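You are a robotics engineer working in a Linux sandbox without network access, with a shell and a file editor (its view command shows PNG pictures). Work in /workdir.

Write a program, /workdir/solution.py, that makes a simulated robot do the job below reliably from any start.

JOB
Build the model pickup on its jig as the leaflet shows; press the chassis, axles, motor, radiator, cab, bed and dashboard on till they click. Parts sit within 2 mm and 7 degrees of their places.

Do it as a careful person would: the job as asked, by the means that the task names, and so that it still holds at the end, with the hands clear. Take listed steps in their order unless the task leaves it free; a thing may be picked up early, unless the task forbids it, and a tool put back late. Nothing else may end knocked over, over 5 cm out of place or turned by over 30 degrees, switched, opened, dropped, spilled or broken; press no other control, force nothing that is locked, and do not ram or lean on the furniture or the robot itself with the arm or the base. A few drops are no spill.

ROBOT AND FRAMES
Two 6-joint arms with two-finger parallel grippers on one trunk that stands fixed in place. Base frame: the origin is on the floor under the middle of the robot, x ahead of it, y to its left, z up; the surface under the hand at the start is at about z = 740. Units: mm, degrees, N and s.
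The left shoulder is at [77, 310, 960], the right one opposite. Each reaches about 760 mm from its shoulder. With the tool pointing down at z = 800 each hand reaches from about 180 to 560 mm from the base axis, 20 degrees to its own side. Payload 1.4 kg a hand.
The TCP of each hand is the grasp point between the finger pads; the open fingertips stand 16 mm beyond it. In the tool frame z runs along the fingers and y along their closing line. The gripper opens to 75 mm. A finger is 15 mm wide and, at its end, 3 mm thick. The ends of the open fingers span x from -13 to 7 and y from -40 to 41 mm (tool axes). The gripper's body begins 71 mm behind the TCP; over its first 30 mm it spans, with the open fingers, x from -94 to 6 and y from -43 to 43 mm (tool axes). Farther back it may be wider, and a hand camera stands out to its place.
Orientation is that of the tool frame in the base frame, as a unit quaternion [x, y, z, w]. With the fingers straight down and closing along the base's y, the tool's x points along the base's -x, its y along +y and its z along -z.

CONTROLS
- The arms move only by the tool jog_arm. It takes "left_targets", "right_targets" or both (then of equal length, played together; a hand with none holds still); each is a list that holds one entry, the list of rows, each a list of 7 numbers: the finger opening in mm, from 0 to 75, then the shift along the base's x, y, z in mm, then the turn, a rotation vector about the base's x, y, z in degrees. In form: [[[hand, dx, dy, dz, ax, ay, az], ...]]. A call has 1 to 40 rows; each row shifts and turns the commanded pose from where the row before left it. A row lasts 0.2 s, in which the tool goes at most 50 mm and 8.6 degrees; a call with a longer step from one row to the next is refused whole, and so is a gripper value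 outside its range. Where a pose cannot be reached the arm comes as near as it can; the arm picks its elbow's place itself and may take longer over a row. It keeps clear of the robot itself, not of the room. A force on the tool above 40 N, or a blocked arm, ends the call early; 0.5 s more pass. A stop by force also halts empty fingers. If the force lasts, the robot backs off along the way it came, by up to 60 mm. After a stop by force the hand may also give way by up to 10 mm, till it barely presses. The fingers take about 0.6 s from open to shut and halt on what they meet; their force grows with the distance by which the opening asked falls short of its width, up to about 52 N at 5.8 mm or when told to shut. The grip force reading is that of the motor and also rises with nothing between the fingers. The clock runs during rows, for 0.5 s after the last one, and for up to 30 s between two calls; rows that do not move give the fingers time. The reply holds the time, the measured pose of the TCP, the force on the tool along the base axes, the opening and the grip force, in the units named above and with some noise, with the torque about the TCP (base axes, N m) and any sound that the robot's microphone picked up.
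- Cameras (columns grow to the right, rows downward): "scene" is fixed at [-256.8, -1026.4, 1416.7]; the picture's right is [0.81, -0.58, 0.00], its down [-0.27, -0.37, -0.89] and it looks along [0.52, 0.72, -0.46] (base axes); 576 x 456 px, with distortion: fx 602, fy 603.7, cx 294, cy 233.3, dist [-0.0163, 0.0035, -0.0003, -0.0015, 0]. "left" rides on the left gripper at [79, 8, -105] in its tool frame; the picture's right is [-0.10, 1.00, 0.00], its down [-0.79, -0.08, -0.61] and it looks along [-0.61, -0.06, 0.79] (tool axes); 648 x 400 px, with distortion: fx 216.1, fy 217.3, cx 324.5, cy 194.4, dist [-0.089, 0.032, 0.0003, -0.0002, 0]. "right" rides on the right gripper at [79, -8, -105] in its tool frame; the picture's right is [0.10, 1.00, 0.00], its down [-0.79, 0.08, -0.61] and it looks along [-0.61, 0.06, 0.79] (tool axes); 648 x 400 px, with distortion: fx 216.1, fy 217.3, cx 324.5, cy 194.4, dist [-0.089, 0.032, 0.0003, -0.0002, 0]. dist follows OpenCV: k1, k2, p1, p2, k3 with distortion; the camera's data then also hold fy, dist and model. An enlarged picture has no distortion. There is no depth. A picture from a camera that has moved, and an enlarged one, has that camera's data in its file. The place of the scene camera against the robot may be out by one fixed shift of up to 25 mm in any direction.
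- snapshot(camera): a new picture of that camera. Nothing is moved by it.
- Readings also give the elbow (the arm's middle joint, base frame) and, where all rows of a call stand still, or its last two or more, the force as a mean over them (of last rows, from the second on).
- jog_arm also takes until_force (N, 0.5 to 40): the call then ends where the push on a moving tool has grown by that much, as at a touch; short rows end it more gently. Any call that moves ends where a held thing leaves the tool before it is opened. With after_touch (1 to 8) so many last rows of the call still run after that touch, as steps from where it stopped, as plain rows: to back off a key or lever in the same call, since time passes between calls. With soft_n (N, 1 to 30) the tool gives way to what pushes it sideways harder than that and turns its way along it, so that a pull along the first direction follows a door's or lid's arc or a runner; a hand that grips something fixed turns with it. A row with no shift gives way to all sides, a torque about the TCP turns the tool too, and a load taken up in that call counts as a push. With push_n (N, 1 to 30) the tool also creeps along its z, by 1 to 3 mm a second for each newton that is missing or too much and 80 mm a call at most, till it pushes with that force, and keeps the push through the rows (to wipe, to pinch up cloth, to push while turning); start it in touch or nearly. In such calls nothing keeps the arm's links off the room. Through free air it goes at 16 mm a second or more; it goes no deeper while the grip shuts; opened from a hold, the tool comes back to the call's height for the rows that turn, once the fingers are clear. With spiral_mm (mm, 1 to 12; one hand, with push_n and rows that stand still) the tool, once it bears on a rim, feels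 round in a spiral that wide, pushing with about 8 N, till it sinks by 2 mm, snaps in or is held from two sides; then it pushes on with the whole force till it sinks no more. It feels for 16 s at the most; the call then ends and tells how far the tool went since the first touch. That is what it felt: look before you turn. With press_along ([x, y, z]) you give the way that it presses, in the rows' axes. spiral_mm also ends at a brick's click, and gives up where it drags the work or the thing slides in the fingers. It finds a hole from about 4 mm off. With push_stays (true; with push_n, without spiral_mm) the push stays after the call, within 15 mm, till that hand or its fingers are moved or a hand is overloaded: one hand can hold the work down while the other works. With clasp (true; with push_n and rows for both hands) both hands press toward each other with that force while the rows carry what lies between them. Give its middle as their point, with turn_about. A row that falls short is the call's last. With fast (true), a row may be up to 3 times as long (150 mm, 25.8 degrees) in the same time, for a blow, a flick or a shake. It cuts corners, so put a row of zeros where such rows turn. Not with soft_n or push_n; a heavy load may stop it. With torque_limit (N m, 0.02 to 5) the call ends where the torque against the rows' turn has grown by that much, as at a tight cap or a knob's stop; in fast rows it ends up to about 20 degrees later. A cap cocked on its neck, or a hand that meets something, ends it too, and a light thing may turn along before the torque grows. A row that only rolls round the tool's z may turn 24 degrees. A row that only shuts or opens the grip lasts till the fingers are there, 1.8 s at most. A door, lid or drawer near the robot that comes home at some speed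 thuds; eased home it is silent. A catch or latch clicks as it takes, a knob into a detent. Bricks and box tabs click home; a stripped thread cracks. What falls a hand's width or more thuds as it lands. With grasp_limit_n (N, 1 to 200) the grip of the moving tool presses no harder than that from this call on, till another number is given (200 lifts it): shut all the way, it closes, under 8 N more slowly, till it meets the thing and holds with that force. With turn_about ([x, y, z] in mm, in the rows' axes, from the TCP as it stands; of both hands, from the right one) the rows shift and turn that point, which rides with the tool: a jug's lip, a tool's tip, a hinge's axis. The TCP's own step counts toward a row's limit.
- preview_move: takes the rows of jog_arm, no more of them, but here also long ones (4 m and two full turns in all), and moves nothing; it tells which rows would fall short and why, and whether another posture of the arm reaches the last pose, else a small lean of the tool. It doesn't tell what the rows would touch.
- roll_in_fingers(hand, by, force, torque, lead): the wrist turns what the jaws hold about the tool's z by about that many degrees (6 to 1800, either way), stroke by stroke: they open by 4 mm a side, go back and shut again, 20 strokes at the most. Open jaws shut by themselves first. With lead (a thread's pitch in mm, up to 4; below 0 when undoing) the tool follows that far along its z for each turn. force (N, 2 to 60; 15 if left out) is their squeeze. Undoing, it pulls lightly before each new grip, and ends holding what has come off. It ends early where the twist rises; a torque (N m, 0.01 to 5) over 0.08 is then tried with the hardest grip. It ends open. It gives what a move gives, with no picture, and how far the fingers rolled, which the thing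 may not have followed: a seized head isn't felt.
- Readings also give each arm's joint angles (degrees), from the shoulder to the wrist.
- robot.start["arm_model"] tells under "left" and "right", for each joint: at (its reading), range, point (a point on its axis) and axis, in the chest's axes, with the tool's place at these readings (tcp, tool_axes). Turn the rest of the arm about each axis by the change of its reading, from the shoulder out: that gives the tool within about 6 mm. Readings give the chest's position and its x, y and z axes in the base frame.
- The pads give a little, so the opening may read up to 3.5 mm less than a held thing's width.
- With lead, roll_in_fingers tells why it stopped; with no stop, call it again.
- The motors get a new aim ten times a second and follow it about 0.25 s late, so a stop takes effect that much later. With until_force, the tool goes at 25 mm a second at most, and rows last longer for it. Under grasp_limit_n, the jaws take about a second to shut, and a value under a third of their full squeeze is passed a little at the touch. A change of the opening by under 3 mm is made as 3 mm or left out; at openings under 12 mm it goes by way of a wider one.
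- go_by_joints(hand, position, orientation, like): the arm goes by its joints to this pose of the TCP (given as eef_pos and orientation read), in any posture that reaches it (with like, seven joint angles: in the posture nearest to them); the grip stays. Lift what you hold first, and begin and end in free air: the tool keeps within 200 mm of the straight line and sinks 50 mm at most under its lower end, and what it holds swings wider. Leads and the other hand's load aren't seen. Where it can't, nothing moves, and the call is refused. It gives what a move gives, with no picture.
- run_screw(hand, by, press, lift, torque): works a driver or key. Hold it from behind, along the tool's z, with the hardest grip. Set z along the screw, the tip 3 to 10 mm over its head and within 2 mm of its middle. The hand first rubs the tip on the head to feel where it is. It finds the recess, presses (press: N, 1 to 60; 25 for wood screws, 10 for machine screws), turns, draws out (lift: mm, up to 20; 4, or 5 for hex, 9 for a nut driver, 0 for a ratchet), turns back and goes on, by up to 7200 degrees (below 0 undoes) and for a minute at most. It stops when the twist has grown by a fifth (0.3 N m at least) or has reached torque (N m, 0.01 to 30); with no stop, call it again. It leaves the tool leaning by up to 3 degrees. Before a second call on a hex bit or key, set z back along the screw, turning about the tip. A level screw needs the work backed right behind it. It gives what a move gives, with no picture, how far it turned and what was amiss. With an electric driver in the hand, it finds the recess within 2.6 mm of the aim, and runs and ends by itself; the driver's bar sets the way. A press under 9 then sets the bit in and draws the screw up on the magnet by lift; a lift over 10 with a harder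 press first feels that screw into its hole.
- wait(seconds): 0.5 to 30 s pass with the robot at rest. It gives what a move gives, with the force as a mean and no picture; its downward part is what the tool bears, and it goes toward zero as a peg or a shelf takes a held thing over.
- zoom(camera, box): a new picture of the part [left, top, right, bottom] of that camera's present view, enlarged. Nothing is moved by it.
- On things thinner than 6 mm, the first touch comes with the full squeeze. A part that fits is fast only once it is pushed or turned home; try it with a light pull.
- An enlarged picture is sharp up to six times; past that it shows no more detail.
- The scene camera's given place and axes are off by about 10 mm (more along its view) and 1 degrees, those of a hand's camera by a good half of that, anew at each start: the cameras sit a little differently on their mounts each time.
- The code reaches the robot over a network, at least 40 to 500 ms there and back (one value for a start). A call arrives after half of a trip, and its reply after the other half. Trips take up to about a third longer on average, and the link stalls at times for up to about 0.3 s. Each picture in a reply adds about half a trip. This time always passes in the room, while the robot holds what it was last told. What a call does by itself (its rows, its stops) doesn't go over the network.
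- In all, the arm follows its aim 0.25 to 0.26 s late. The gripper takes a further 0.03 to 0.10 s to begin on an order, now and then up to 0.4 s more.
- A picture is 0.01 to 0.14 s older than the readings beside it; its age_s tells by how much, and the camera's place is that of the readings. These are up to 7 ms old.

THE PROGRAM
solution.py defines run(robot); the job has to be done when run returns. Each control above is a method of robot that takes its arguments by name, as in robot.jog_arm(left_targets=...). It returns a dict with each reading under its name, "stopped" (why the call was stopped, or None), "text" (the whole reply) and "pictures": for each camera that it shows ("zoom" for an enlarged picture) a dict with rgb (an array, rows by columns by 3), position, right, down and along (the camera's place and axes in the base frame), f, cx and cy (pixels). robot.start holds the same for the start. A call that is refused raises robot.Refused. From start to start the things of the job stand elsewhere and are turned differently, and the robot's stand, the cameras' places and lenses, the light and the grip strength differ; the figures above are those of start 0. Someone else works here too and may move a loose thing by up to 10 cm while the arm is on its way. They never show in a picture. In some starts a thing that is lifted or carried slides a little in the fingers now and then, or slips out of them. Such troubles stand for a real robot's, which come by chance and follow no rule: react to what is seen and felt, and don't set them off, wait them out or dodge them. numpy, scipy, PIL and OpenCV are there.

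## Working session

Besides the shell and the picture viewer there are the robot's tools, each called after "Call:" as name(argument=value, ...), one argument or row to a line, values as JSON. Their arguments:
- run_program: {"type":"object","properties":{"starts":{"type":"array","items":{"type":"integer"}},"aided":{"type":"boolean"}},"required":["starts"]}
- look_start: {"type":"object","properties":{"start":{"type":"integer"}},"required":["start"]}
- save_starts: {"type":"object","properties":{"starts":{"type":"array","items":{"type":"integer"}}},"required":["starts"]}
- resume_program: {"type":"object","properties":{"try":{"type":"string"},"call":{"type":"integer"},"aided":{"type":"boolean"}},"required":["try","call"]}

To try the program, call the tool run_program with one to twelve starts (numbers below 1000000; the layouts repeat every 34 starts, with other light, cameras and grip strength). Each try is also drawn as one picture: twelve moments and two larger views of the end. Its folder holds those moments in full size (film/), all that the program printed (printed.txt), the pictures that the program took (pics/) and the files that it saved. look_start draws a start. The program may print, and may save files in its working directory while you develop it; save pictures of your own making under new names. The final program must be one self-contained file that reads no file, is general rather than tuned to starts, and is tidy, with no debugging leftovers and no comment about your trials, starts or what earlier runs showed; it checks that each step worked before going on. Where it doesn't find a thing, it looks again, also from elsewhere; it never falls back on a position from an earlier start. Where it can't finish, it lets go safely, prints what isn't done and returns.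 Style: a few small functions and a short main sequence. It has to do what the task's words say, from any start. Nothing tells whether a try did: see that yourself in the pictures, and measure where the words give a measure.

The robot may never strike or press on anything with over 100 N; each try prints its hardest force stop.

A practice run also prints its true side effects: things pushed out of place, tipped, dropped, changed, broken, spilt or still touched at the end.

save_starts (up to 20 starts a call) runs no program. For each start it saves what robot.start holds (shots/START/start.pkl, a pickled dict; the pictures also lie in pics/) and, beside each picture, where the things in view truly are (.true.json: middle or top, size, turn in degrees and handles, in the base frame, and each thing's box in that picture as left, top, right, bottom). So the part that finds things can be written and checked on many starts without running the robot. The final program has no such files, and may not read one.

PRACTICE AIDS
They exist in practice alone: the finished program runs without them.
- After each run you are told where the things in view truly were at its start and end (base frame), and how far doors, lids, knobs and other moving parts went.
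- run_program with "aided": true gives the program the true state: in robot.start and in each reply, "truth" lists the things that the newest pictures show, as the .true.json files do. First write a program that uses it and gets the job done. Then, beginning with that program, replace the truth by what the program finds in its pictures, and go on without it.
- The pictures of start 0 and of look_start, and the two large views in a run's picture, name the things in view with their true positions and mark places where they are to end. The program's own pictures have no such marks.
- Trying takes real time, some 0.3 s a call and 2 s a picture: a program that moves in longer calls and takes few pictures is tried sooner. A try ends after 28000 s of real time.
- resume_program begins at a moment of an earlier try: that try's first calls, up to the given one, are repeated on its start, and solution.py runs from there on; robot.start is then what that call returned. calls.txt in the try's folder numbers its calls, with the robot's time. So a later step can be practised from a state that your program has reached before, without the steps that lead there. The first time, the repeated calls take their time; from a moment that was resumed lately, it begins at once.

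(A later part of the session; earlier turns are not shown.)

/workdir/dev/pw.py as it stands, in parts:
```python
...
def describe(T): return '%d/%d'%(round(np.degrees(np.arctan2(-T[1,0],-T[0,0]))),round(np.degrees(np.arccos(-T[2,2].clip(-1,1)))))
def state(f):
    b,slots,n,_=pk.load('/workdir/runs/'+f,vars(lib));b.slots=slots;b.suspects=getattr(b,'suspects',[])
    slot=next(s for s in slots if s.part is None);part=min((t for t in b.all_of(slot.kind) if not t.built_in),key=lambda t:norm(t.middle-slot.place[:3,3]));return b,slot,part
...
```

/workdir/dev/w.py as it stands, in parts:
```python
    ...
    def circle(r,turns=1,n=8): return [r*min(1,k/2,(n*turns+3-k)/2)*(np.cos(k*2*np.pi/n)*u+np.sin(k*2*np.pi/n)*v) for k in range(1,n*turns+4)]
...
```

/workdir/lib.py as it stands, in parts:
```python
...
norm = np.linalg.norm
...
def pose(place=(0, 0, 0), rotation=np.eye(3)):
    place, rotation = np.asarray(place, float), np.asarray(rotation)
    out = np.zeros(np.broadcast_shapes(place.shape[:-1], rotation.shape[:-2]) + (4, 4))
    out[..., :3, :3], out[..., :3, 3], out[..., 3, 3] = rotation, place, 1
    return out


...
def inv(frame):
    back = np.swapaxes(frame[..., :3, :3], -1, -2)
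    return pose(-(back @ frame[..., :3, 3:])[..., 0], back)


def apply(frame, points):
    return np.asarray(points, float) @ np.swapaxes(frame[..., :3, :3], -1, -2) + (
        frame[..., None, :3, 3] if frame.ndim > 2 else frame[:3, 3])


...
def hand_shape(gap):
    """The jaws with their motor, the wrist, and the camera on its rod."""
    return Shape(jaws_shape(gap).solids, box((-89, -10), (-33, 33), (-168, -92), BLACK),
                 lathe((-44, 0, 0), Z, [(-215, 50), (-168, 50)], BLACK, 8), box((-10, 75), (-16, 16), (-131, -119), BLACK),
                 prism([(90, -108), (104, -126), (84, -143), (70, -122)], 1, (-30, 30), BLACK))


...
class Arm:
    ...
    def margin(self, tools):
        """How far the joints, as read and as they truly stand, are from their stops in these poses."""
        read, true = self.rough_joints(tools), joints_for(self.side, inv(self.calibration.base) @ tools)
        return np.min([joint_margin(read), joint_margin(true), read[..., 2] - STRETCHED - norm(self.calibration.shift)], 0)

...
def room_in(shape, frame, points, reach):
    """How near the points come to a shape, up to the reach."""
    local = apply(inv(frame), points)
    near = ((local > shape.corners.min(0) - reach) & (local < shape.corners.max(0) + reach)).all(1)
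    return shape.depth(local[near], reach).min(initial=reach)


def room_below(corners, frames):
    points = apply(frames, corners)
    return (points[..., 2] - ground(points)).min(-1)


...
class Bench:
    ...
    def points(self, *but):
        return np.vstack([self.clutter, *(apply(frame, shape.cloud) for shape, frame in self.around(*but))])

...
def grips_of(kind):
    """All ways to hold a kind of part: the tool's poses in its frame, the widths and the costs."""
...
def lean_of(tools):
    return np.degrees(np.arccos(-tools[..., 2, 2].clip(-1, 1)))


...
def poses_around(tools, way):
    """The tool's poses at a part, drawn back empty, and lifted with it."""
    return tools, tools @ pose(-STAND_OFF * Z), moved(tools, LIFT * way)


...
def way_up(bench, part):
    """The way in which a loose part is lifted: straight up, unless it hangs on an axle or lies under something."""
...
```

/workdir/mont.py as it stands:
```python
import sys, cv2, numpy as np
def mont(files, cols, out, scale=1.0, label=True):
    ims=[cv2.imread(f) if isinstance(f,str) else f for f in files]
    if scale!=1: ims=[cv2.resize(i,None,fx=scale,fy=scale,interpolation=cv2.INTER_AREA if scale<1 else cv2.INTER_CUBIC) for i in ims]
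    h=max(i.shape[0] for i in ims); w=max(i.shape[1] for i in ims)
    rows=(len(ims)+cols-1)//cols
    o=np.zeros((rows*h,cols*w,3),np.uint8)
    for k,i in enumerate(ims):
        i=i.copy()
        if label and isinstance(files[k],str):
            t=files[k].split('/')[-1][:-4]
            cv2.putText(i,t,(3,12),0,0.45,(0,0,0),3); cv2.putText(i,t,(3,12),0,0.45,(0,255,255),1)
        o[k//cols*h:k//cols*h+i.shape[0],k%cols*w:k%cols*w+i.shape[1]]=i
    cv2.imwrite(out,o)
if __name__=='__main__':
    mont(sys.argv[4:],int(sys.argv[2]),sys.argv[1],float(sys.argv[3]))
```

```bash
cd /workdir && python mont.py /tmp/m.png 2 0.9 runs/059_start28/o/151_inspect_bumper_0.jpg runs/059_start28/o/151_inspect_bumper_1.jpg runs/059_start28/o/149_inspect_bumper_0.jpg runs/059_start28/o/149_inspect_bumper_1.jpg; grep -n -A8 "^BUMPER" src/07_kinds.py src/04_parts.py | cut -c1-220; grep -n "def bumper" -A10 src/04_parts.py | cut -c1-200
```

```text
src/07_kinds.py:62:BUMPER = Kind("bumper", bumper_shape(), 2, grips=((X, 11.6, 0, (0, 0, 6)), (Y, 66, 1, (0, 0, 6), (4, 0, 6)), (Z, 11.4, 1, (0, 0, 5.7)),
src/07_kinds.py-63-                                                  (X, 14.7, 6, (1.55, -20, 6), (1.55, 20, 6))))
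src/07_kinds.py-64-PARTS = [CHASSIS, AXLE, WHEEL, MOTOR, RADIATOR, CAB, SEAT, DASHBOARD, WINDSHIELD, BED, TANK, ROLL_BAR, BUMPER]
src/07_kinds.py-65-
src/07_kinds.py-66-
src/07_kinds.py-67-@dataclass(eq=False)
src/07_kinds.py-68-class Slot:
src/07_kinds.py-69-    """A part's place on the jig. It slides in along an axis by the depth; at the spot a finger can press it home."""
src/07_kinds.py-70-    jig: object
97:def bumper_shape():
98-    return Shape(prism(rounded((-5.8, 5.8), (-33, 33), 5), 2, (0, 11.4), CHROME),
99-                 *(lathe((6.5, y, 0), Z, [(1.4, 1), (2, 2.4), (15.2, 2.4), (16.4, 1)], CHROME) for y in (-20, 20)))
100-
101-
102-def rack_shape():
103-    return Shape(box((-87.1, 87.1), (-23.8, 23.8), (0, 12.2), WOOD))
104-
105-
106-def leaflet_shape():
107-    board = Solid(apply(spin(1, 30), box((0, 3), (-210, 210), (6, 307), WHITE)[0].corners), WHITE)
```

View /tmp/m.png

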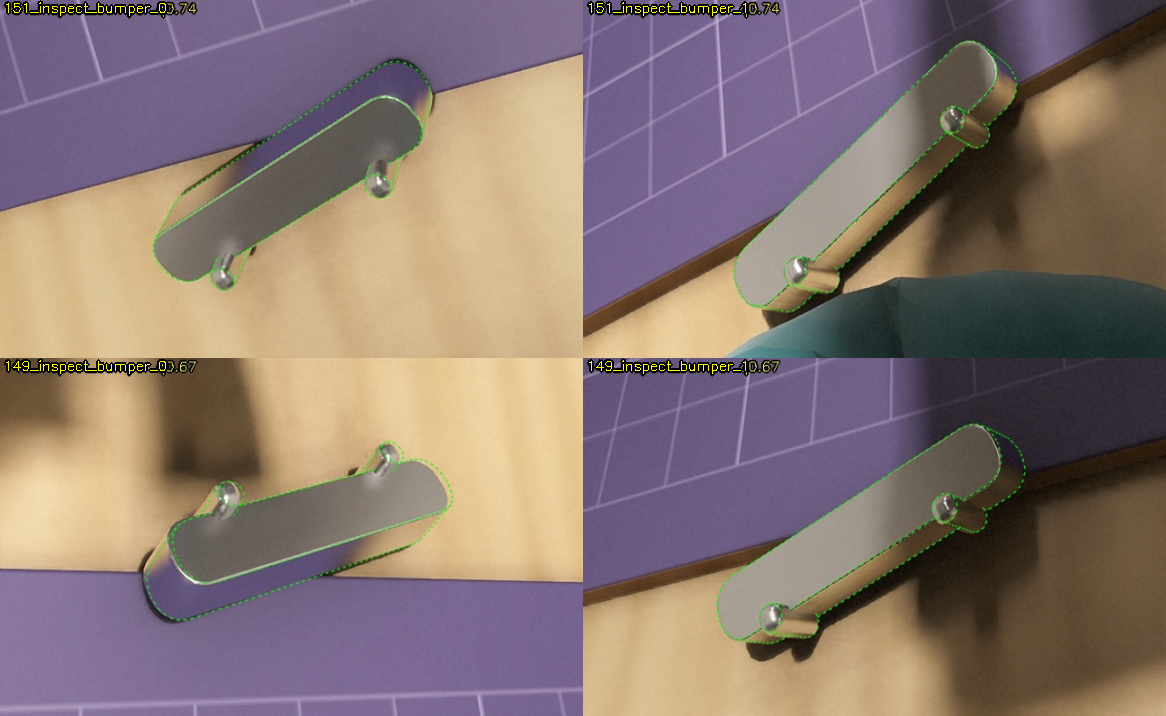

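```bash
cd /workdir && export OMP_NUM_THREADS=1 OPENBLAS_NUM_THREADS=1 && cat > dev/why.py <<'E'
import sys;sys.path.insert(0,'/workdir/dev')
from pw import *
b,slot,part=state(sys.argv[1]);kind=part.kind;points=b.points(part)
grips,widths,gc=grips_of(kind);tools=(part.pose@kind.turns[:,None]@grips);W=np.broadcast_to(widths,tools.shape[:2]).ravel();tools=tools.reshape(-1,4,4)
print(part.pose.round(2),way_up(b,part),apply(inv(b.arms[0].calibration.base),part.middle),len(b.clutter),b.clutter[norm(b.clutter-part.middle,axis=1)<90].shape)
ok=lean_of(tools)<72;print('lean',ok.sum())
for arm in b.arms:
    m=np.array([arm.margin(n) for n in poses_around(tools,Z)]);r=ok&(m.min(0)>2);print(arm.name,'reach',r.sum())
    f40=room_below(hand_shape(40).outline,tools);fw=np.array([room_below(hand_shape(round(w+4)).outline,t) if k else -9 for t,w,k in zip(tools,W,r)])
    print(' floor40',(r&(f40>1.2)).sum(),'floorW',(r&(fw>1.2)).sum())
    for k in np.flatnonzero(r&(fw>0))[::max(1,(r&(fw>0)).sum()//14)]:
        at,back,lifted=poses_around(tools[k],Z);h=hand_shape(round(W[k]+5))
        print('  w%.0f'%W[k],describe(tools[k]),m[:,k],'f40 %.1f fw %.1f'%(f40[k],fw[k]),'room',[round(room_in(h,f,points,6),1) for f in(at,back,lifted)],'self %.1f'%room_in(h,at,apply(part.pose,kind.shape.cloud),6))
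E
python dev/why.py 059_start28/s1403.pkl
```

```text
[[ -0.3  -1.   -0.  383.1]
 [  0.9  -0.3   0.3 364.2]
 [ -0.3   0.1   0.9  -1.6]
 [  0.    0.    0.    1. ]] [0. 0. 1.] [668.1 279.7 747.8] 14983 (490, 3)
lean 592
right reach 0
 floor40 0 floorW 0
left reach 54
 floor40 3 floorW 12
  w12 28/38 [39.3 48.3 38.2] f40 0.8 fw 4.3 room [np.float64(-7.4), np.float64(4.0), np.float64(2.3)] self 1.1
  w12 28/38 [38.6 47.8 37.5] f40 -1.1 fw 2.3 room [np.float64(-8.2), np.float64(2.1), np.float64(2.3)] self 1.1
  w12 28/38 [37.8 47.2 36.9] f40 -3.1 fw 0.4 room [np.float64(-8.5), np.float64(-0.4), np.float64(2.3)] self 1.1
  w12 24/30 [13.1 23.9 10.2] f40 2.0 fw 5.4 room [np.float64(-8.5), np.float64(6.0), np.float64(6.0)] self 2.7
  w12 24/30 [12.1 23.3  9.2] f40 -0.2 fw 3.3 room [np.float64(-9.3), np.float64(4.8), np.float64(4.9)] self 2.7
  w12 24/30 [11.1 22.6  8.2] f40 -2.4 fw 1.1 room [np.float64(-9.3), np.float64(3.2), np.float64(3.9)] self 2.7
  w15 33/47 [47.2 57.5 47. ] f40 -2.3 fw 0.7 room [np.float64(-10.8), np.float64(-6.0), np.float64(0.0)] self 2.6
  w15 28/38 [29.  39.8 27.9] f40 -1.3 fw 1.8 room [np.float64(-10.8), np.float64(-1.7), np.float64(1.5)] self 2.6
  w15 33/47 [62.3 70.8 62. ] f40 1.0 fw 4.0 room [np.float64(-7.2), np.float64(6.0), np.float64(6.0)] self 2.6
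  w15 33/47 [61.6 70.3 61.3] f40 -0.7 fw 2.3 room [np.float64(-8.2), np.float64(6.0), np.float64(5.4)] self 2.6
  w15 33/47 [60.9 69.7 60.7] f40 -2.4 fw 0.6 room [np.float64(-8.2), np.float64(6.0), np.float64(3.0)] self 2.6
  w15 28/38 [48.3 56.2 47.3] f40 2.0 fw 5.1 room [np.float64(-8.2), np.float64(6.0), np.float64(6.0)] self 2.6
  w15 28/38 [47.7 55.7 46.7] f40 0.1 fw 3.1 room [np.float64(-8.2), np.float64(5.6), np.float64(4.5)] self 2.6
  w15 28/38 [47.  55.2 46.1] f40 -1.9 fw 1.1 room [np.float64(-8.2), np.float64(5.0), np.float64(3.0)] self 2.6
  w15 24/30 [27.8 35.5 25.9] f40 3.2 fw 6.2 room [np.float64(-8.2), np.float64(6.0), np.float64(6.0)] self 2.6
  w15 24/30 [27.2 35.  25.3] f40 1.0 fw 4.0 room [np.float64(-9.0), np.float64(5.1), np.float64(5.8)] self 2.6
  w15 24/30 [26.5 34.6 24.7] f40 -1.2 fw 1.9 room [np.float64(-9.0), np.float64(3.9), np.float64(4.8)] self 2.6
```

```bash
cd /workdir && export OMP_NUM_THREADS=1 OPENBLAS_NUM_THREADS=1 && cat src/10_survey.py && cat > /tmp/c.py <<'E'
import sys;sys.path.insert(0,'/workdir/dev')
from pw import *
b,slot,part=state(sys.argv[1])
c=b.clutter;img=np.full((1000,1300,3),255,np.uint8)
def px(p): return (int(650-p[1]*1.1),int(800-p[0]*1.1))
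cv2.rectangle(img,px((0,360)),px((540,-360)),(200,150,200),2)
for p in c[np.argsort(c[:,2])]: cv2.circle(img,px(p),3,(int(max(0,255-p[2]*4)),100,int(min(255,p[2]*4))),-1)
for t in b.things: cv2.polylines(img,[np.array([px(p) for p in t.footprint])],True,(0,0,0),1)
cv2.imwrite('/tmp/m.png',img)
n=c[norm(c-part.middle,axis=1)<90];print(n.min(0),n.max(0))
E
python /tmp/c.py 059_start28/s1403.pkl; head -12 runs/059_start28/log.txt | cut -c1-300
```

```text
# ---------------------------------------------------------------- taking stock

FIRST_LOOKS = [((310, 200, 970), 0, -5, 0), ((330, 330, 940), 50, -5, 0), ((300, 120, 930), -50, -5, 15),
               ((380, 200, 920), 0, 15, -20), ((350, 80, 900), 100, 0, 0)]
BENCH_LOW, BENCH_HIGH = np.array([-50, -460]), np.array([430, 440])


def find_leaflet(views):
    """The leaflet, which faces the robot, or None. Its foot tells little of how far to the side it stands."""
    space = Space(views, (100, -350), (500, 350))
    guesses = [guess for _, guess in space.guesses(LEAFLET, np.ones_like(space.seen), 30) if guess[0, 0] > 0.7][:2]
    found = [examine(LEAFLET, guess @ pose(shift * Y), views, ()) for guess in guesses for shift in range(-60, 61, 20)]
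    return max((thing for thing in found if thing.quality > FAIR), key=lambda thing: thing.quality, default=None)


def get_bearings(bench):
    """From high up, lets each arm learn from the mat's grid where it is, and finds the leaflet, which stands
    in the arms' way. Gives the pictures."""
    for arm in bench.arms:
        arm.through([joints_for(arm.side, parked(arm))])
        arm.anchor()
    for shift in ((0, 0, 0), (40, 30, 10), (-30, -40, 30), (-30, 60, 20)):
        views = []
        for arm in bench.arms:
            arm.forget()
            for place, yaw, lean, sideways in FIRST_LOOKS:
                tool = tool_down(np.add(place, shift) * (1, -arm.side, 1), yaw * arm.side, lean, sideways * arm.side)
                arm.through([joints_for(arm.side, tool)])
                views += [view for view in [arm.look()] if view.sure]
            arm.through([joints_for(arm.side, parked(arm))])
        right, left = (apply(arm.calibration.base, shoulder(arm.side)) - shoulder(arm.side) for arm in bench.arms)
        leaflet = all(len(arm.calibration.sights) > 2 for arm in bench.arms) and norm(right - left) < 15 and find_leaflet(views)
        if leaflet:
            bench.things.append(leaflet)
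            return views
    raise Mishap("the mat and the leaflet are not to be seen")


def look_over(bench, low, high, looks, views):
    """Adds so many pictures of a part of the bench with each arm that it concerns, each with two enlargements."""
    spots = np.array([(x, y, 10.0) for x in np.linspace(low[0] + 50, high[0] - 50, 5) for y in np.linspace(low[1] + 60, high[1] - 60, 9)])
    spots, views = spots[room_from(bench.all_of(LEAFLET), spots) > 0], list(views)
    for arm in bench.arms:
        own = spots[spots[:, 1] * arm.side < 50]
        tools = bench.vantages(arm, own[::len(own) // 12 + 1], 270) if len(own) else ()
        for _ in range(looks if len(tools) else 0):
            view = bench.go_and_look(arm, tools[room_below(hand_shape(OPEN).outline, tools) > 90], own, views)
            if view and view.sure:
                views += [view, *(arm.enlarge(view, view.size * [(left, 0), (left + 0.5, 0.5)]) for left in (0, 0.5))]
    return views


def find_clutter(views, things):
    """Points on whatever else stands on the table: no view sees the bare bench through it. It may overhang a little."""
    cells = np.moveaxis(np.mgrid[0:80:6, 0:500:4, -580:580:4], 0, -1)[..., [1, 2, 0]].astype(np.float32)
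    solid = np.ones(cells.shape[:3], bool) & (room_from(things, cells[0].reshape(-1, 3)).reshape(cells.shape[1:3]) > 12)
    for view in (view.straightened() for view in views if view.dist.any()):
        bare = paint_odds(view, edges_in(view)[0] @ view.camera[:3, :3].T, paints=(), table=ANY_TABLE)[..., 0] * view.shown
        bare = cv2.erode(bare.astype(np.uint8), np.ones((5, 5)), borderValue=0)
        solid &= sample(bare, view.pixels(cells).reshape(-1, cells.shape[2], 2)).reshape(solid.shape) < 190
    solid = ndimage.binary_opening(solid, np.ones((3, 3, 3)))
    solid = ndimage.binary_dilation(np.cumprod(solid, 0), np.ones((1, 3, 3)), 9, solid)
    return cells[solid & ~ndimage.binary_erosion(solid)].astype(float)


def take_stock(bench, views=()):
    """Looks over the whole bench and finds anew all things that are not yet built in."""
    views = look_over(bench, BENCH_LOW, BENCH_HIGH, 7, views)
    space = Space(views, BENCH_LOW, BENCH_HIGH)
    bench.things = [thing for thing in bench.things if not thing.loose]
    for kinds in ([JIG, RACK], PARTS):
        found, bench.suspects = find_things(space, views, bench.missing(kinds), bench.things)
        bench.things += found
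    bench.clutter = find_clutter(views, bench.things)


def look_around(bench, place):
    """Looks for missing parts about the place where one of them was last."""
    low, high = np.maximum(place[:2] - 180, BENCH_LOW).round(), np.minimum(place[:2] + 180, BENCH_HIGH).round()
    views = look_over(bench, low, high, 4, ())
    space = Space(views, low, high)
    found, suspects = find_things(space, views, bench.missing(PARTS), bench.things)
    bench.add(found)
    bench.suspects[:0] = suspects
[316. 416.   0.] [436. 456.  72.]
  bearings 10 views; leaflet (array([330.3,  -1.2,   0.4]), array([0.1, 0.1, 0.5]), np.float64(0.85))
  stock 1 take_stock 155s missing [] clutter 14983 jig q75 (215,0); rack q66 (215,300); chassis q73 (69,36); axle q78 (255,227); axle q79 (274,150); wheel q73 (284,300); wheel q76 (237,301); wheel q69 (191,301); wheel q79 (146,301); motor q69 (145,195); radiator q65 (60,195); cab q64 (270,-162); sea
    likeliest 4 q0.74 (215,0,18) up1.00 | q0.74 (215,0,18) up1.00 | q0.67 (215,0,18) up1.00 | q0.67 (215,0,18) up1.00
  inspect 1 jig True q0.74 [215.7   0.3  18.6] up1.00  [ 0.2  0.2 -0.3  0.1  0.2  0. ] 4 views 18s 
jig [215.7   0.3   0. ] [ 0.  0. 90.]
  inspect 2 axle True q0.74 [274.3 150.1   5. ] up1.00  [  -0.6    0.2    0.2   -0.9    0.6 -179.8] 2 views 11s 
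  aside axle left w11.8 -147/10>60/10 [ 30. 330.]
    fit 3 grasp q0.75 [-0.3 -0.2 -0.1  0.1 -0.  -0.1] 
    creep grasp 1 [-0.9  0.4  0.1] True
    creep grasp 3 [ 1.1 -1.5  1.2] True
    creep grasp 4 [ 0.9  0.6 -0.9] True
    fit 4 see_load q0.75 [ 0.6 -0.1 -0.1 -0.1  0.2  0.1] 
```

View /tmp/m.png

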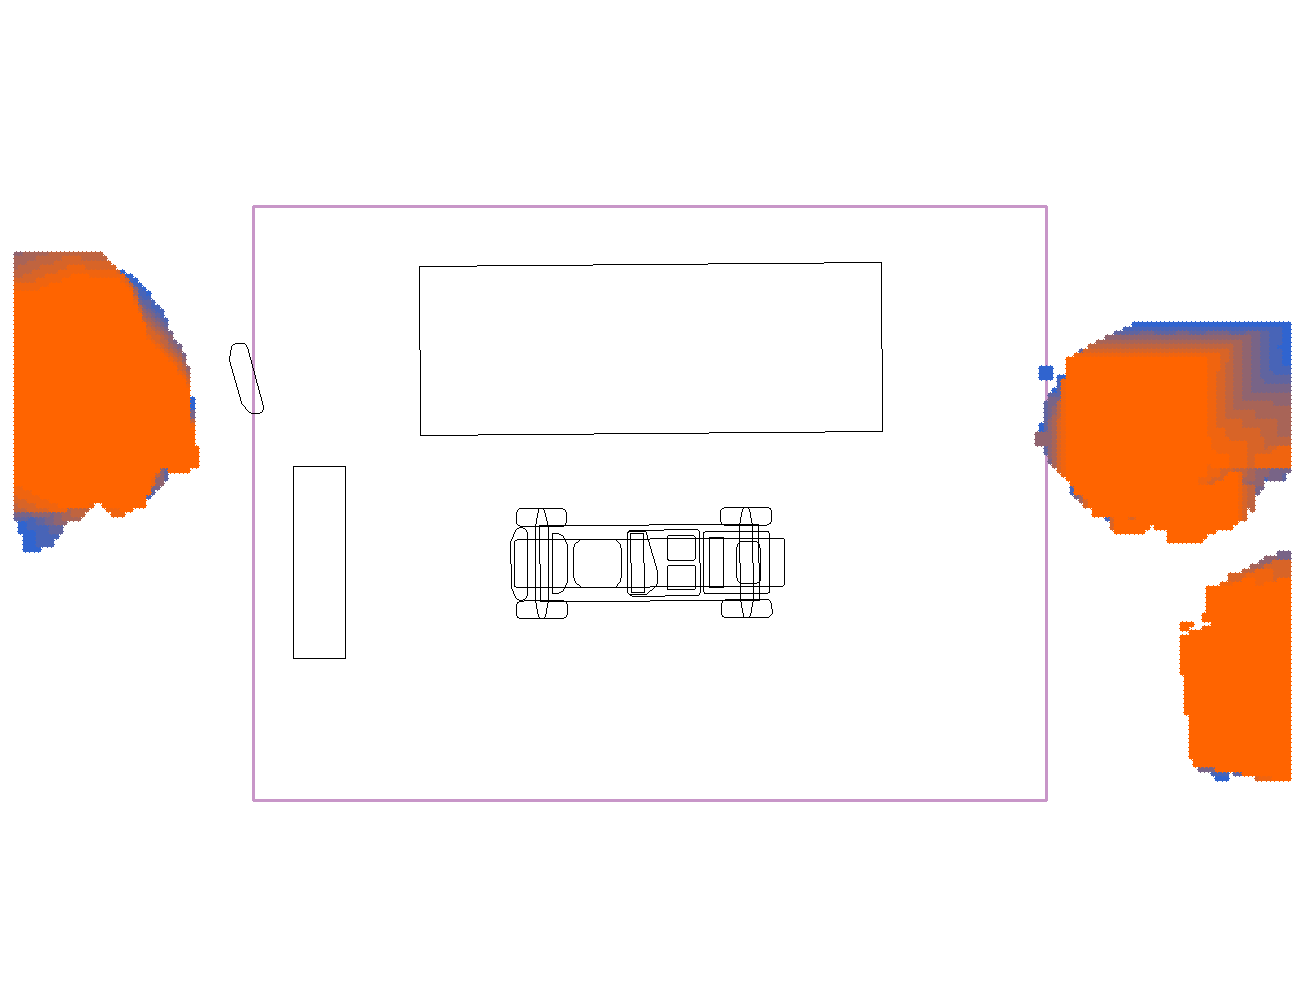

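```bash
cd /workdir && ls runs/059_start28 | grep -v "^s[0-9]" | head -20; ls runs/059_start28/film | head -30; ls runs/059_start28/pics | wc -l;  ls runs/059_start28/pics | tail -12
```

```text
bearings.pkl
calls.txt
film
film.png
log.txt
o
pics
printed.txt
solution.py
stock001.pkl
00_0s.png
01_46s.png
02_98s.png
03_158s.png
04_287s.png
05_446s.png
06_713s.png
07_893s.png
08_1106s.png
09_1361s.png
10_1678s.png
11_1989s.png
1154
990_zoom.json
990_zoom.png
993_right.json
993_right.png
994_zoom.json
994_zoom.png
995_zoom.json
995_zoom.png
998_right.json
998_right.png
999_zoom.json
999_zoom.png
```

```bash
cd /workdir && ls runs/059_start28/pics | sort -n | tail -8; f=$(ls runs/059_start28/pics | sort -n | grep left.png | tail -3); cd runs/059_start28; python ../../mont.py /tmp/m.png 2 1 film/11_1989s.png $(for x in $f; do echo pics/$x; done)
```

```text
1481_left.json
1481_left.png
1483_left.json
1483_left.png
1485_left.json
1485_left.png
1487_zoom.json
1487_zoom.png
```

View /tmp/m.png

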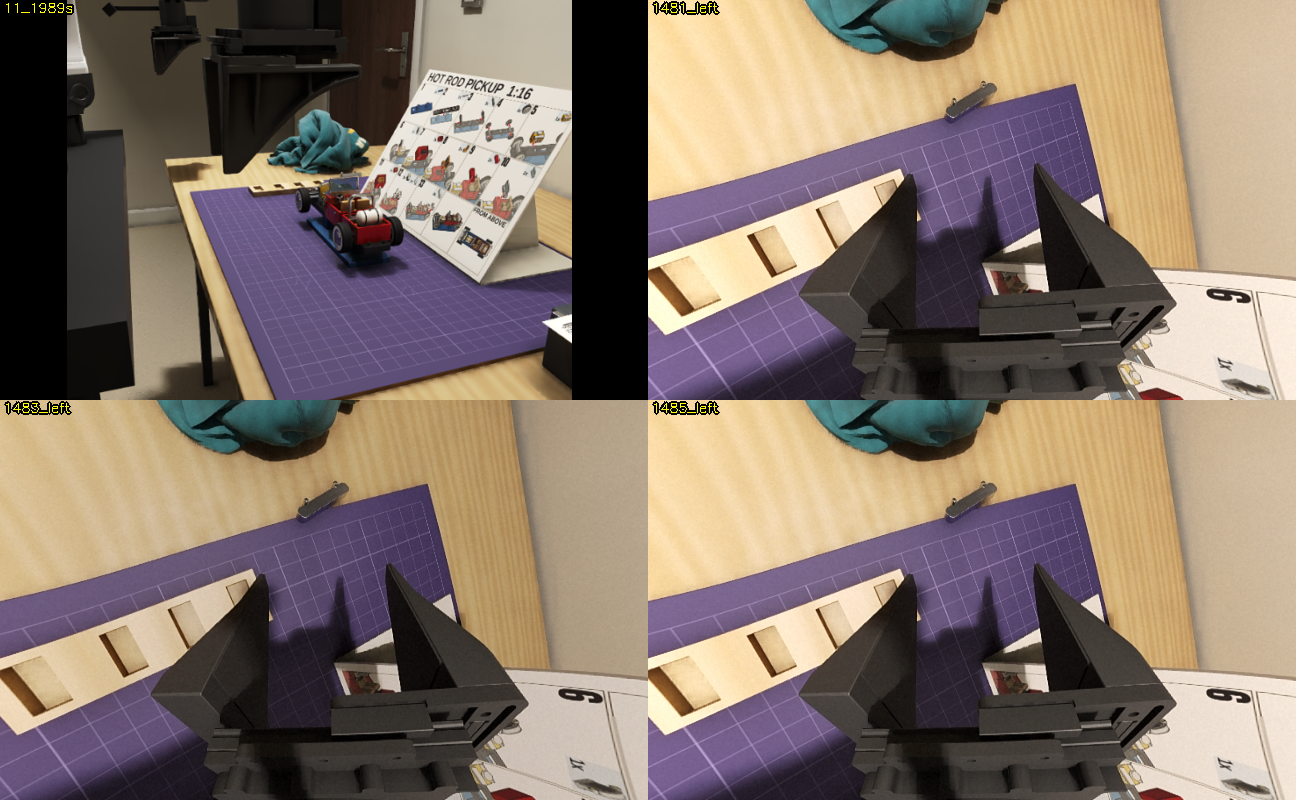

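```bash
cd /workdir && export OMP_NUM_THREADS=1 OPENBLAS_NUM_THREADS=1 && cat > dev/layouts.py <<'E'
import sys,glob,re;sys.path[:0]=['/workdir','/workdir/dev']
import numpy as np,cv2
L={}
for f in sorted(glob.glob('/workdir/runs/0[3-9]*_start*/log.txt')):
    s=int(f.split('start')[1].split('/')[0])
    for l in open(f):
        if 'stock 1 ' in l and 'missing []' in l: L[s%34]=(f,[(m[0],int(m[1]),int(m[2])) for m in re.findall(r'([a-z ]+?) q\d+ \((-?\d+),(-?\d+)',l.split('clutter')[1])]);break
print(sorted(L))
img=np.full((760,1100,3),255,np.uint8)
def px(x,y): return (int(550-y*1.2),int(680-x*1.2))
cv2.rectangle(img,px(0,360),px(540,-360),(200,150,200),2);cv2.rectangle(img,px(330,210),px(490,-210),(0,0,0),1)
for k,(f,t) in L.items():
    for n,x,y in t:
        n=n.strip()
        if n not in('wheel',): cv2.putText(img,n[:2]+(str(k) if abs(y)>335 or x>310 or x<25 else ''),px(x,y),0,.38,(hash(n)%200,hash(n[::-1])%150,hash(n*2)%220),1)
cv2.imwrite('/tmp/m.png',img)
E
python dev/layouts.py; cat dev/plan.py | head -50
```

```text
[1, 2, 3, 4, 5, 6, 7, 8, 9, 10, 11, 12, 13, 14, 15, 16, 17, 18, 19, 21, 22, 23, 24, 25, 26, 27, 28, 29, 31]
import sys;sys.path.insert(0,'/workdir')
from lib import *
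import lib
exec(open('/workdir/dev/common.py').read())
def describe(T):
    lean=np.degrees(np.arctan2(T[2,0],-T[2,2]));return '%d/%d'%(np.degrees(np.arctan2(-T[1,0],-T[0,0])),-lean)
def simulate(b,verbose=True):
    jig=[t for t in b.things if t.kind is JIG][0];out=[]
    for slot in leaflet_steps():
        goal=jig.pose@slot.place;part=min((t for t in b.things if t.kind is slot.kind and t.loose),key=lambda t:norm(t.middle-goal[:3,3]));o=[]
        for hop in range(4):
            t=time.time();m=plan(b,part,goal@slot.kind.turns,jig.pose[:3,:3]@slot.way)
            if m is None: o.append('NONE');break
            o.append('%s w%d %s>%s o%s %.1fs'%(m.arm.name[0],m.width,describe(m.source@m.grip),describe(m.target@m.grip),tuple(int(x-m.width) for x in m.openings),time.time()-t))
            if m.last: break
            fr=resting_poses(b,part);part.pose=fr[np.argmin(norm(step_to(fr,m.target),axis=1))]
        part.pose,part.loose=goal,False;out.append(slot.kind.name[:5]+' '+' | '.join(o))
        if verbose: print(out[-1],flush=True)
    return out
if __name__=='__main__':
    b,st=load_state(None,'/workdir/runs/013_start11/state.pkl');simulate(b)
```

View /tmp/m.png

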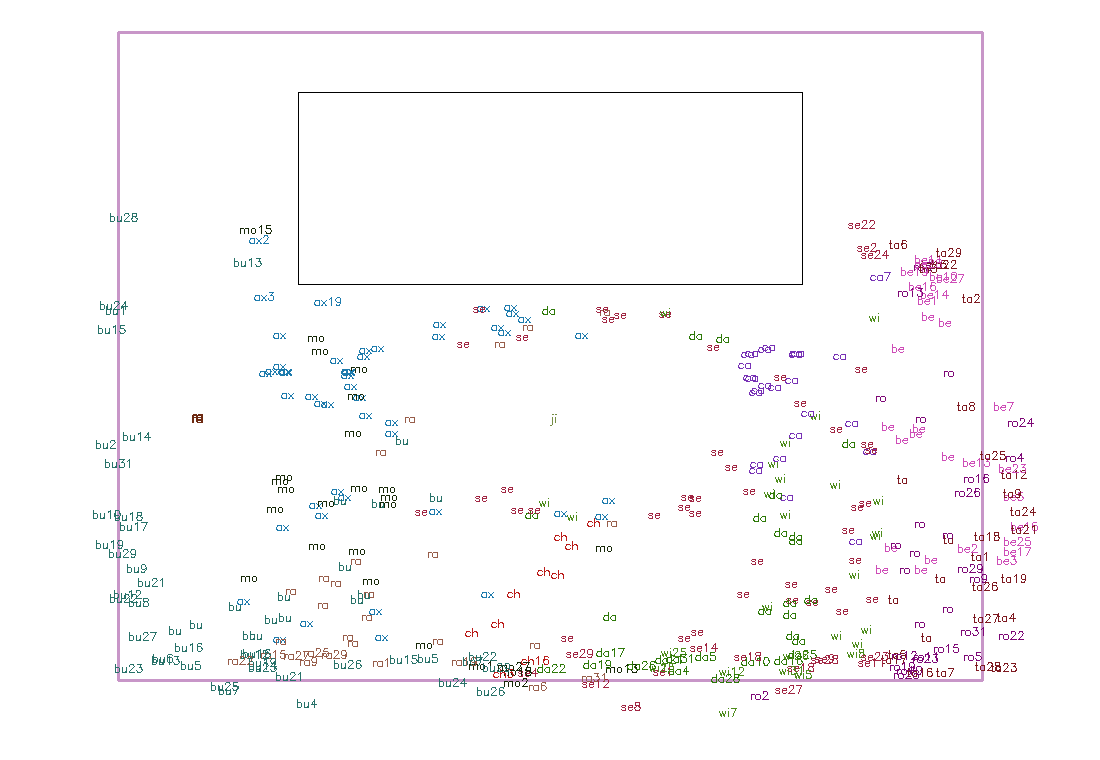

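```bash
cd /workdir && grep -n "def stepped" -A6 src/*.py | cut -d- -f3- ; grep -n "def moved" -A8 src/01_geometry.py; grep -n "def unit" -A3 src/01_geometry.py; grep -n "def askew" -A5 src/*.py | cut -c1-200; cat dev/pk.py; cat dev/h.py | cut -c1-260
```

```text
src/06_fitting.py:80:def stepped(shape, frame, step):
    """The pose after a step about the shape's middle."""
    return moved(frame @ pose(shape.middle), step) @ pose(-shape.middle)


def search_edges(shape, frame, views, spread, around):
    """The pose within the spread (a covariance) at which the shape's edges best meet those of the pictures."""
64:def moved(frame, step):
65-    """The pose shifted by step[:3] and turned about its own origin by step[3:], in the outer axes."""
66-    step = np.asarray(step, float)
67-    rotation = frame[..., :3, :3] if step.shape[-1] == 3 else turn(step[..., 3:]) @ frame[..., :3, :3]
68-    return pose(frame[..., :3, 3] + step[..., :3], rotation)
69-
70-
71-def step_to(start, goal):
72-    """The step that moves one pose to another."""
77:def unit(vector):
78-    return vector / np.maximum(norm(vector, axis=-1, keepdims=True), 1e-9)
79-
80-
src/09_finding.py:189:def askew(kind, frame):
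src/09_finding.py-190-    """Whether a pose is none in which a kind of thing lies flat on the bench."""
src/09_finding.py-191-    step = step_to(settled(kind, frame), frame)
src/09_finding.py-192-    return max(step[2], norm(step[3:])) > 5
src/09_finding.py-193-
src/09_finding.py-194-
import pickle
G={}
def make(name): return G[name].__new__(G[name])
class P(pickle.Pickler):
    def persistent_id(s,o):
        n=type(o).__name__
        if n=='Kind': return 'kind:'+o.name
        if n in('Spy','Robot'): return 'robot'
    def reducer_override(s,o):
        n=type(o).__name__
        if n in('Thing','Slot','Arm','Calibration','Bench','Move','View'):
            d={k:v for k,v in o.__dict__.items() if k not in('tones','odds')}
            if n=='View': d['hand']=[];d['hand_']=[(float(2*sh.solids[0].corners[:,1].min()),f) for sh,f in o.hand]
            if n=='Arm': d['reply']={k:v for k,v in o.reply.items() if k!='pictures'}
            return make,(n,),d
        return NotImplemented
def save(name,o):
    with open(name,'wb') as f: P(f).dump(o)
def load(name,g,robot=None):
    G.update(g)
    class U(pickle.Unpickler):
        def persistent_load(s,i): return robot if i=='robot' else [k for k in G.values() if type(k).__name__=='Kind' and k.name==i[5:]][0]
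    return U(open(name,'rb')).load()
def hands(views):
    for v in views: v.hand=[(G['jaws_shape'](round(g)),f) for g,f in v.hand_]
    return views
import sys,time,json,traceback,os
sys.path.insert(0,'/workdir/dev')
import pk
np.set_printoptions(precision=1,suppress=True,linewidth=250)
ARG=json.load(open('/workdir/dev/arg.json'));ARG.update(ARG.get(os.getcwd().split('start')[-1],{}))
def LOG(*a):
    with open('log.txt','a') as f: print(*a,file=f)
def odd(r): return [l for l in r['text'].splitlines() if not l.startswith(('left_','right_','clock','chest','left joints','right joints','stops so far'))]
class Spy:
    def __init__(s,robot): s.r=robot;s.start=robot.start;s.Refused=robot.Refused;s.n=0;s.clock=0
    def __getattr__(s,k):
        f=getattr(s.r,k)
        def g(*a,**kw):
            s.n+=1
            try: r=f(*a,**kw)
            except s.Refused as e: LOG('  !! refused',s.n,k,str(e)[:200]);raise
            s.clock=r.get('clock',s.clock)
            o=[l for l in odd(r) if k not in('snapshot','zoom') or 'heard' in l]
            if o and o!=['heard: snap']: LOG('  !!',s.n,k,sys._getframe(4).f_code.co_name,' | '.join(o)[:330])
            return r
        return g
def overlay(view,things,gamma=0.75,col=(0,255,0)):
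    im=(255*(view.rgb[...,::-1]/255)**gamma).astype(np.uint8).copy()
    for k,(shape,frame) in enumerate(things):
        e=shape.seen_edges(apply(inv(frame),view.camera[:3,3]));P=apply(frame,e[:,:3])
        ok=in_sight(view,P,[t for j,t in enumerate(things) if j!=k]);T=e[:,4:7]@frame[:3,:3].T*e[:,3:4]*0.22
        for a,b in zip(view.pixels(P-T)[ok],view.pixels(P+T)[ok]):
            cv2.line(im,tuple((a*16).round().astype(int).tolist()),tuple((b*16).round().astype(int).tolist()),col,1,cv2.LINE_AA,4)
    return np.ascontiguousarray(im[::-1,::-1])
SHOTS=[0]
def show(tag,views,things,text='',keep=None):
    os.makedirs('o',exist_ok=True);name='%03d_%s'%(SHOTS[0],tag.replace(' ','_'));SHOTS[0]+=1
    for k,view in enumerate(views):
        im=overlay(view,things)
        for c,w in(((0,0,0),3),((0,255,255),1)): cv2.putText(im,name+' '+text,(3,14),0,.5,c,w)
        cv2.imwrite('o/%s_%d.jpg'%(name,k),im)
    pk.save('o/'+name+'.pkl',(views,[f for _,f in things],keep));return SHOTS[0]-1
def kind_of(shape): return ([k for k in [JIG,RACK,LEAFLET]+PARTS if k.shape is shape]+[JIG])[0]
def describe(T): return '%d/%d'%(round(np.degrees(np.arctan2(-T[1,0],-T[0,0]))),round(np.degrees(np.arccos(-T[2,2].clip(-1,1)))))
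def wrap(name,owner=None):
    def deco(f):
        old=getattr(owner,name) if owner else globals()[name]
        def new(*a,**k): return f(old,*a,**k)
        setattr(owner,name,new) if owner else globals().__setitem__(name,new)
    return deco
LAST={}
def caller(skip=('new','_','fit_here','seen_proud','fit_truck','<genexpr>','<listcomp>')):
    f=sys._getframe(1)
    while f.f_code.co_name in skip: f=f.f_back
    return f.f_code.co_name
@wrap('fit')
def _(old,shape,guess,views,spread,around=()):
    r=old(shape,guess,views,spread,around);who=caller()
    if who=='see_load' and spread[:3,:3].trace()>30 and not (r[2]>LAST['q']+.08 and LAST['q']<.55): return r
    LAST['q']=r[2]
    if who!='examine':
        d=step_to(guess@pose(shape.middle),r[0]@pose(shape.middle));t='q%.2f %s'%(r[2],d.round(1))+(' at slot %s'%step_to(LAST['slot'].place,r[0]@LAST['slot'].on_jig)[:2] if who=='see_truck' else '')
        n=show(who+'_'+kind_of(shape).name,views,[(shape,r[0])],t,(guess,spread,[(kind_of(s),f) for s,f in around]));LOG('    fit',n,who,t,'' if views[0].sure else 'UNSURE')
    return r
@wrap('look_closely')
def _(old,b,t,n,known=()):
    w,c=old(b,t,n,known);W,C=LAST['close'] if known else([],[]);LAST['close']=W+w,C+c;return w,c
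@wrap('likeliest')
def _(old,b,t,g,v,n):
    r=old(b,t,g,v,n)
    if r[0].quality<GOOD or n>2: LOG('    likeliest',n,' | '.join('q%.2f (%d,%d,%d) up%.2f'%(o.quality,*o.middle,o.pose[2,2]) for o in r[:4]))
    return r
@wrap('look_over')
def _(old,*a): LAST['over']=old(*a);return LAST['over']
@wrap('inspect')
def _(old,bench,part,*a):
    was=part.pose;t=time.time();r=old(bench,part,*a);V=sum(LAST['close'],[])
    n=show('inspect_'+part.kind.name,V[len(V)//2:],[(part.kind.shape,part.pose)],'q%.2f'%part.quality,(V,[part]+[t for t in bench.things if t is not part],0,was))
    LOG('  inspect',n,part.kind.name,r,'q%.2f'%part.quality,part.middle,'up%.2f'%part.pose[2,2],'ASKEW'*bool(askew(part.kind,part.pose)),step_to(was,part.pose).round(1),'%d views %.0fs'%(len(V)//2,time.time()-t),'' if all(v.sure for v in V) else 'UNSURE');retu
def stock(old,bench,*a):
    t=time.time();was=list(bench.things);old(bench,*a);SHOTS[0]+=1;pk.save('stock%03d.pkl'%SHOTS[0],(LAST.pop('over'),bench,was))
    LOG('  stock',SHOTS[0],old.__name__,'%.0fs'%(time.time()-t),'missing',[k.name for k in bench.missing(PARTS)],'clutter',len(bench.clutter),'; '.join('%s q%d (%d,%d)%s'%(t.kind.name,100*t.quality,*t.middle[:2],'' if t.pose[2,2]>.99 else ' up%.2f'%t.pose[2,2]
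wrap('take_stock')(stock);wrap('look_around')(stock)
@wrap('find_leaflet')
def _(old,views):
    t=old(views);pk.save('bearings.pkl',views);LOG('  bearings',len(views),'views; leaflet',t and (t.pose[:3,3],turn_of(t.pose),round(t.quality,2)));return t
@wrap('plan')
def _(old,bench,part,*a):
    t=time.time();m=old(bench,part,*a)
    LOG('  plan',part.kind.name,'NONE' if m is None else '%s w%.1f o%s %s>%s %s m%.0f,%.0f'%(m.arm.name,m.width,[round(o-m.width) for o in m.openings],describe(m.source@m.grip),describe(m.target@m.grip),'last' if m.last else 'regrip %s'%m.target[:2,3],m.arm.ma
@wrap('plan_aside')
def _(old,bench,part):
    m=old(bench,part);LOG('  aside',part.kind.name,'NONE' if m is None else '%s w%.1f %s>%s %s'%(m.arm.name,m.width,describe(m.source@m.grip),describe(m.target@m.grip),m.target[:2,3]));return m
@wrap('plan_nudge')
def _(old,bench,part):
    t=time.time();a,T,s=old(bench,part);LOG('  NUDGE',part.kind.name,a.name,describe(T),T[:3,2],T[:3,3],s,'%.0fs'%(time.time()-t));return a,T,s
@wrap('set_aside')
def _(old,b,part):
    LAST['b']=b
    try: return old(b,part)
    except Mishap as e: LOG('  MISHAP aside',b.arms[0].robot.n,e);raise
@wrap('creep',Arm)
def _(old,a,goal,way,*tol):
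    n=a.robot.n;r=old(a,goal,way,*tol);LOG('    creep',caller(),a.robot.n-n,step_to(goal,a.tool)[:3],r)
    if not r or a.robot.n-n>5: LOG('\n'.join(RING[-2-(a.robot.n-n):]))
    return r
@wrap('aim',Push)
def _(old,p,depth,force=0,*a,**k):
    old(p,depth,force,*a,**k);LAST.setdefault('push',[]).append('F%d:%.1f/%.0f%s(%.1f,%.1f)'%(force,p.height,p.arm.force@p.slot.way,'*'*p.slot.clicked,*np.delete(p.off,abs(p.slot.way).argmax())))
    if ARG.get('peek') and p.arm.load: peek(p.arm,p.slot)
def peek(a,slot,L=None):
    v=a.look();b=LAST['b'];L=L or a.load;L.pose=a.tool@a.held if a.load else L.pose;c=a.enlarge(v,v.pixels(apply(slot.place,40*np.array([X,Y,-X,-Y]))))
    n=show('peek',[c],[(L.kind.shape,L.pose)]+[(t.kind.shape,t.pose) for t in b.truck],str(step_to(slot.place,L.pose)[:3]));LOG('      peek',n,step_to(slot.place,L.pose)[:3],'lead',a.lead.round(2))
@wrap('ease',Push)
def _(old,p,back):
    if ARG.get('peek2') and p.arm.load: peek(p.arm,p.slot)
    old(p,back);LOG('    push',caller(),p.arm.robot.n,' '.join(LAST.pop('push')),'eased %.1f'%(p.off@p.slot.way))
    if ARG.get('peek2') and p.arm.load: peek(p.arm,p.slot);LAST['peek']=p.arm.load
@wrap('grip',Arm)
def _(old,a,o):
    old(a,o)
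    if LAST.get('peek'): peek(a,LAST['slot'],LAST.pop('peek'))
@wrap('pick')
def _(old,b,m): old(b,m);LOG('    picked',m.arm.robot.n,'gap',m.arm.gap,'held',step_to(pose(),m.arm.held@m.grip))
@wrap('advance')
def _(old,b,slot):
    LAST['slot']=slot;LAST['b']=b;a=b.arms[0];pk.save('s%04d.pkl'%a.robot.n,(b,LAST['slots'],a.robot.n,SHOTS[0]))
    try: return old(b,slot)
    except Mishap as e:
        if 'met' in str(e): LOG('\n'.join(LAST.get('ring',[])))
        LOG('  MISHAP',a.robot.n,e,[f.name for f in traceback.extract_tb(e.__traceback__) if f.name not in('_','new')][1:]);LAST['bad']=LAST.get('bad',0)+1
        if LAST['bad']>ARG.get('bad',5): LOG('GIVE UP');raise SystemExit
        raise
@wrap('fill')
def _(old,b,slot):
    a=b.arms[0];k=LAST['slots'].index(slot)
    if k>ARG.get('last',99): raise Mishap('dev stop')
    if not slot.clicked: LOG('STEP',k,slot.kind.name,'call',a.robot.n,'clock %.0f real %.0f'%(a.robot.clock,time.time()-LAST['t']))
    return old(b,slot)
@wrap('review')
def _(old,b): LOG('REVIEW call',b.arms[0].robot.n);pk.save('review.pkl',(b,LAST['slots'],b.arms[0].robot.n,SHOTS[0]));r=old(b);LOG('REVIEWED',[s.kind.name for s in r]);return r
@wrap('is_home')
def _(old,b,slot): LAST['slot']=slot;r=old(b,slot);r or LOG('  not home',slot.kind.name);return r
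@wrap('plan_press')
def _(old,b,slot):
    t=time.time();a,T=old(b,slot);LOG('  PRESS',slot.kind.name,a.name,describe(T),T[:3,2],'%.0fs'%(time.time()-t));return a,T
@wrap('plan_push_in')
def _(old,b,slot):
    t=time.time();m=old(b,slot);LOG('  PUSH IN',m.arm.name,describe(m.source@m.grip),m.openings,'%.0fs'%(time.time()-t));return m
@wrap('leaflet_steps')
def _(old,jig): LAST['slots']=old(jig);LOG('jig',jig.pose[:3,3],turn_of(jig.pose));return LAST['slots']
@wrap('run')
def _(old,robot):
    robot=Spy(robot);LAST['t']=time.time()
    if not ARG.get('state'): old(robot)
    else:
        b,slots,robot.n,SHOTS[0]=pk.load('/workdir/runs/'+ARG['state'],globals(),robot);LAST['slots']=b.slots=slots;b.suspects=getattr(b,'suspects',[])
        exec(ARG.get('do',''),globals(),dict(b=b,slots=slots))
        try: print(all(fill(b,s) for s in slots if not s.part or s is [t for t in slots if t.part][-1]) and ARG.get('final') and [s.kind.name for s in review(b)])
        except Mishap as e: print(e)
    import resource;LOG('END call',robot.n,'clock %.0f real %.0f cpu %.0f MB %.0f'%(robot.clock,time.time()-LAST['t'],time.process_time(),resource.getrusage(0).ru_maxrss/1024))
RING=[]
@wrap('play',Arm)
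def _(old,a,aims):
    t=a.robot.clock;r=old(a,aims);RING.append('      %d %s rows %d dt %.1f aim %s lead %s off %s F %s'%(a.robot.n,caller(('new','_','through','straight')),len(aims),a.robot.clock-t,joints_for(a.side,a.aim).round(1),np.array2string(a.lead,precision=2),step_to(a
    if a.held_up: LAST['ring']=RING[-3:]
    return r
@wrap('straight',Arm)
def _(old,a,goal,*x,**k):
    way=unit(step_to(a.tool,goal)[:3]);old(a,goal,*x,**k);d=step_to(goal,a.tool)[:3];o=step_to(a.aim,a.reading)[:3]
    LOG('      straight',caller(),'across %.1f along %.1f (plain %.1f %.1f)'%(norm(np.cross(d,way)),d@way,norm(np.cross(o,way)),o@way))
```

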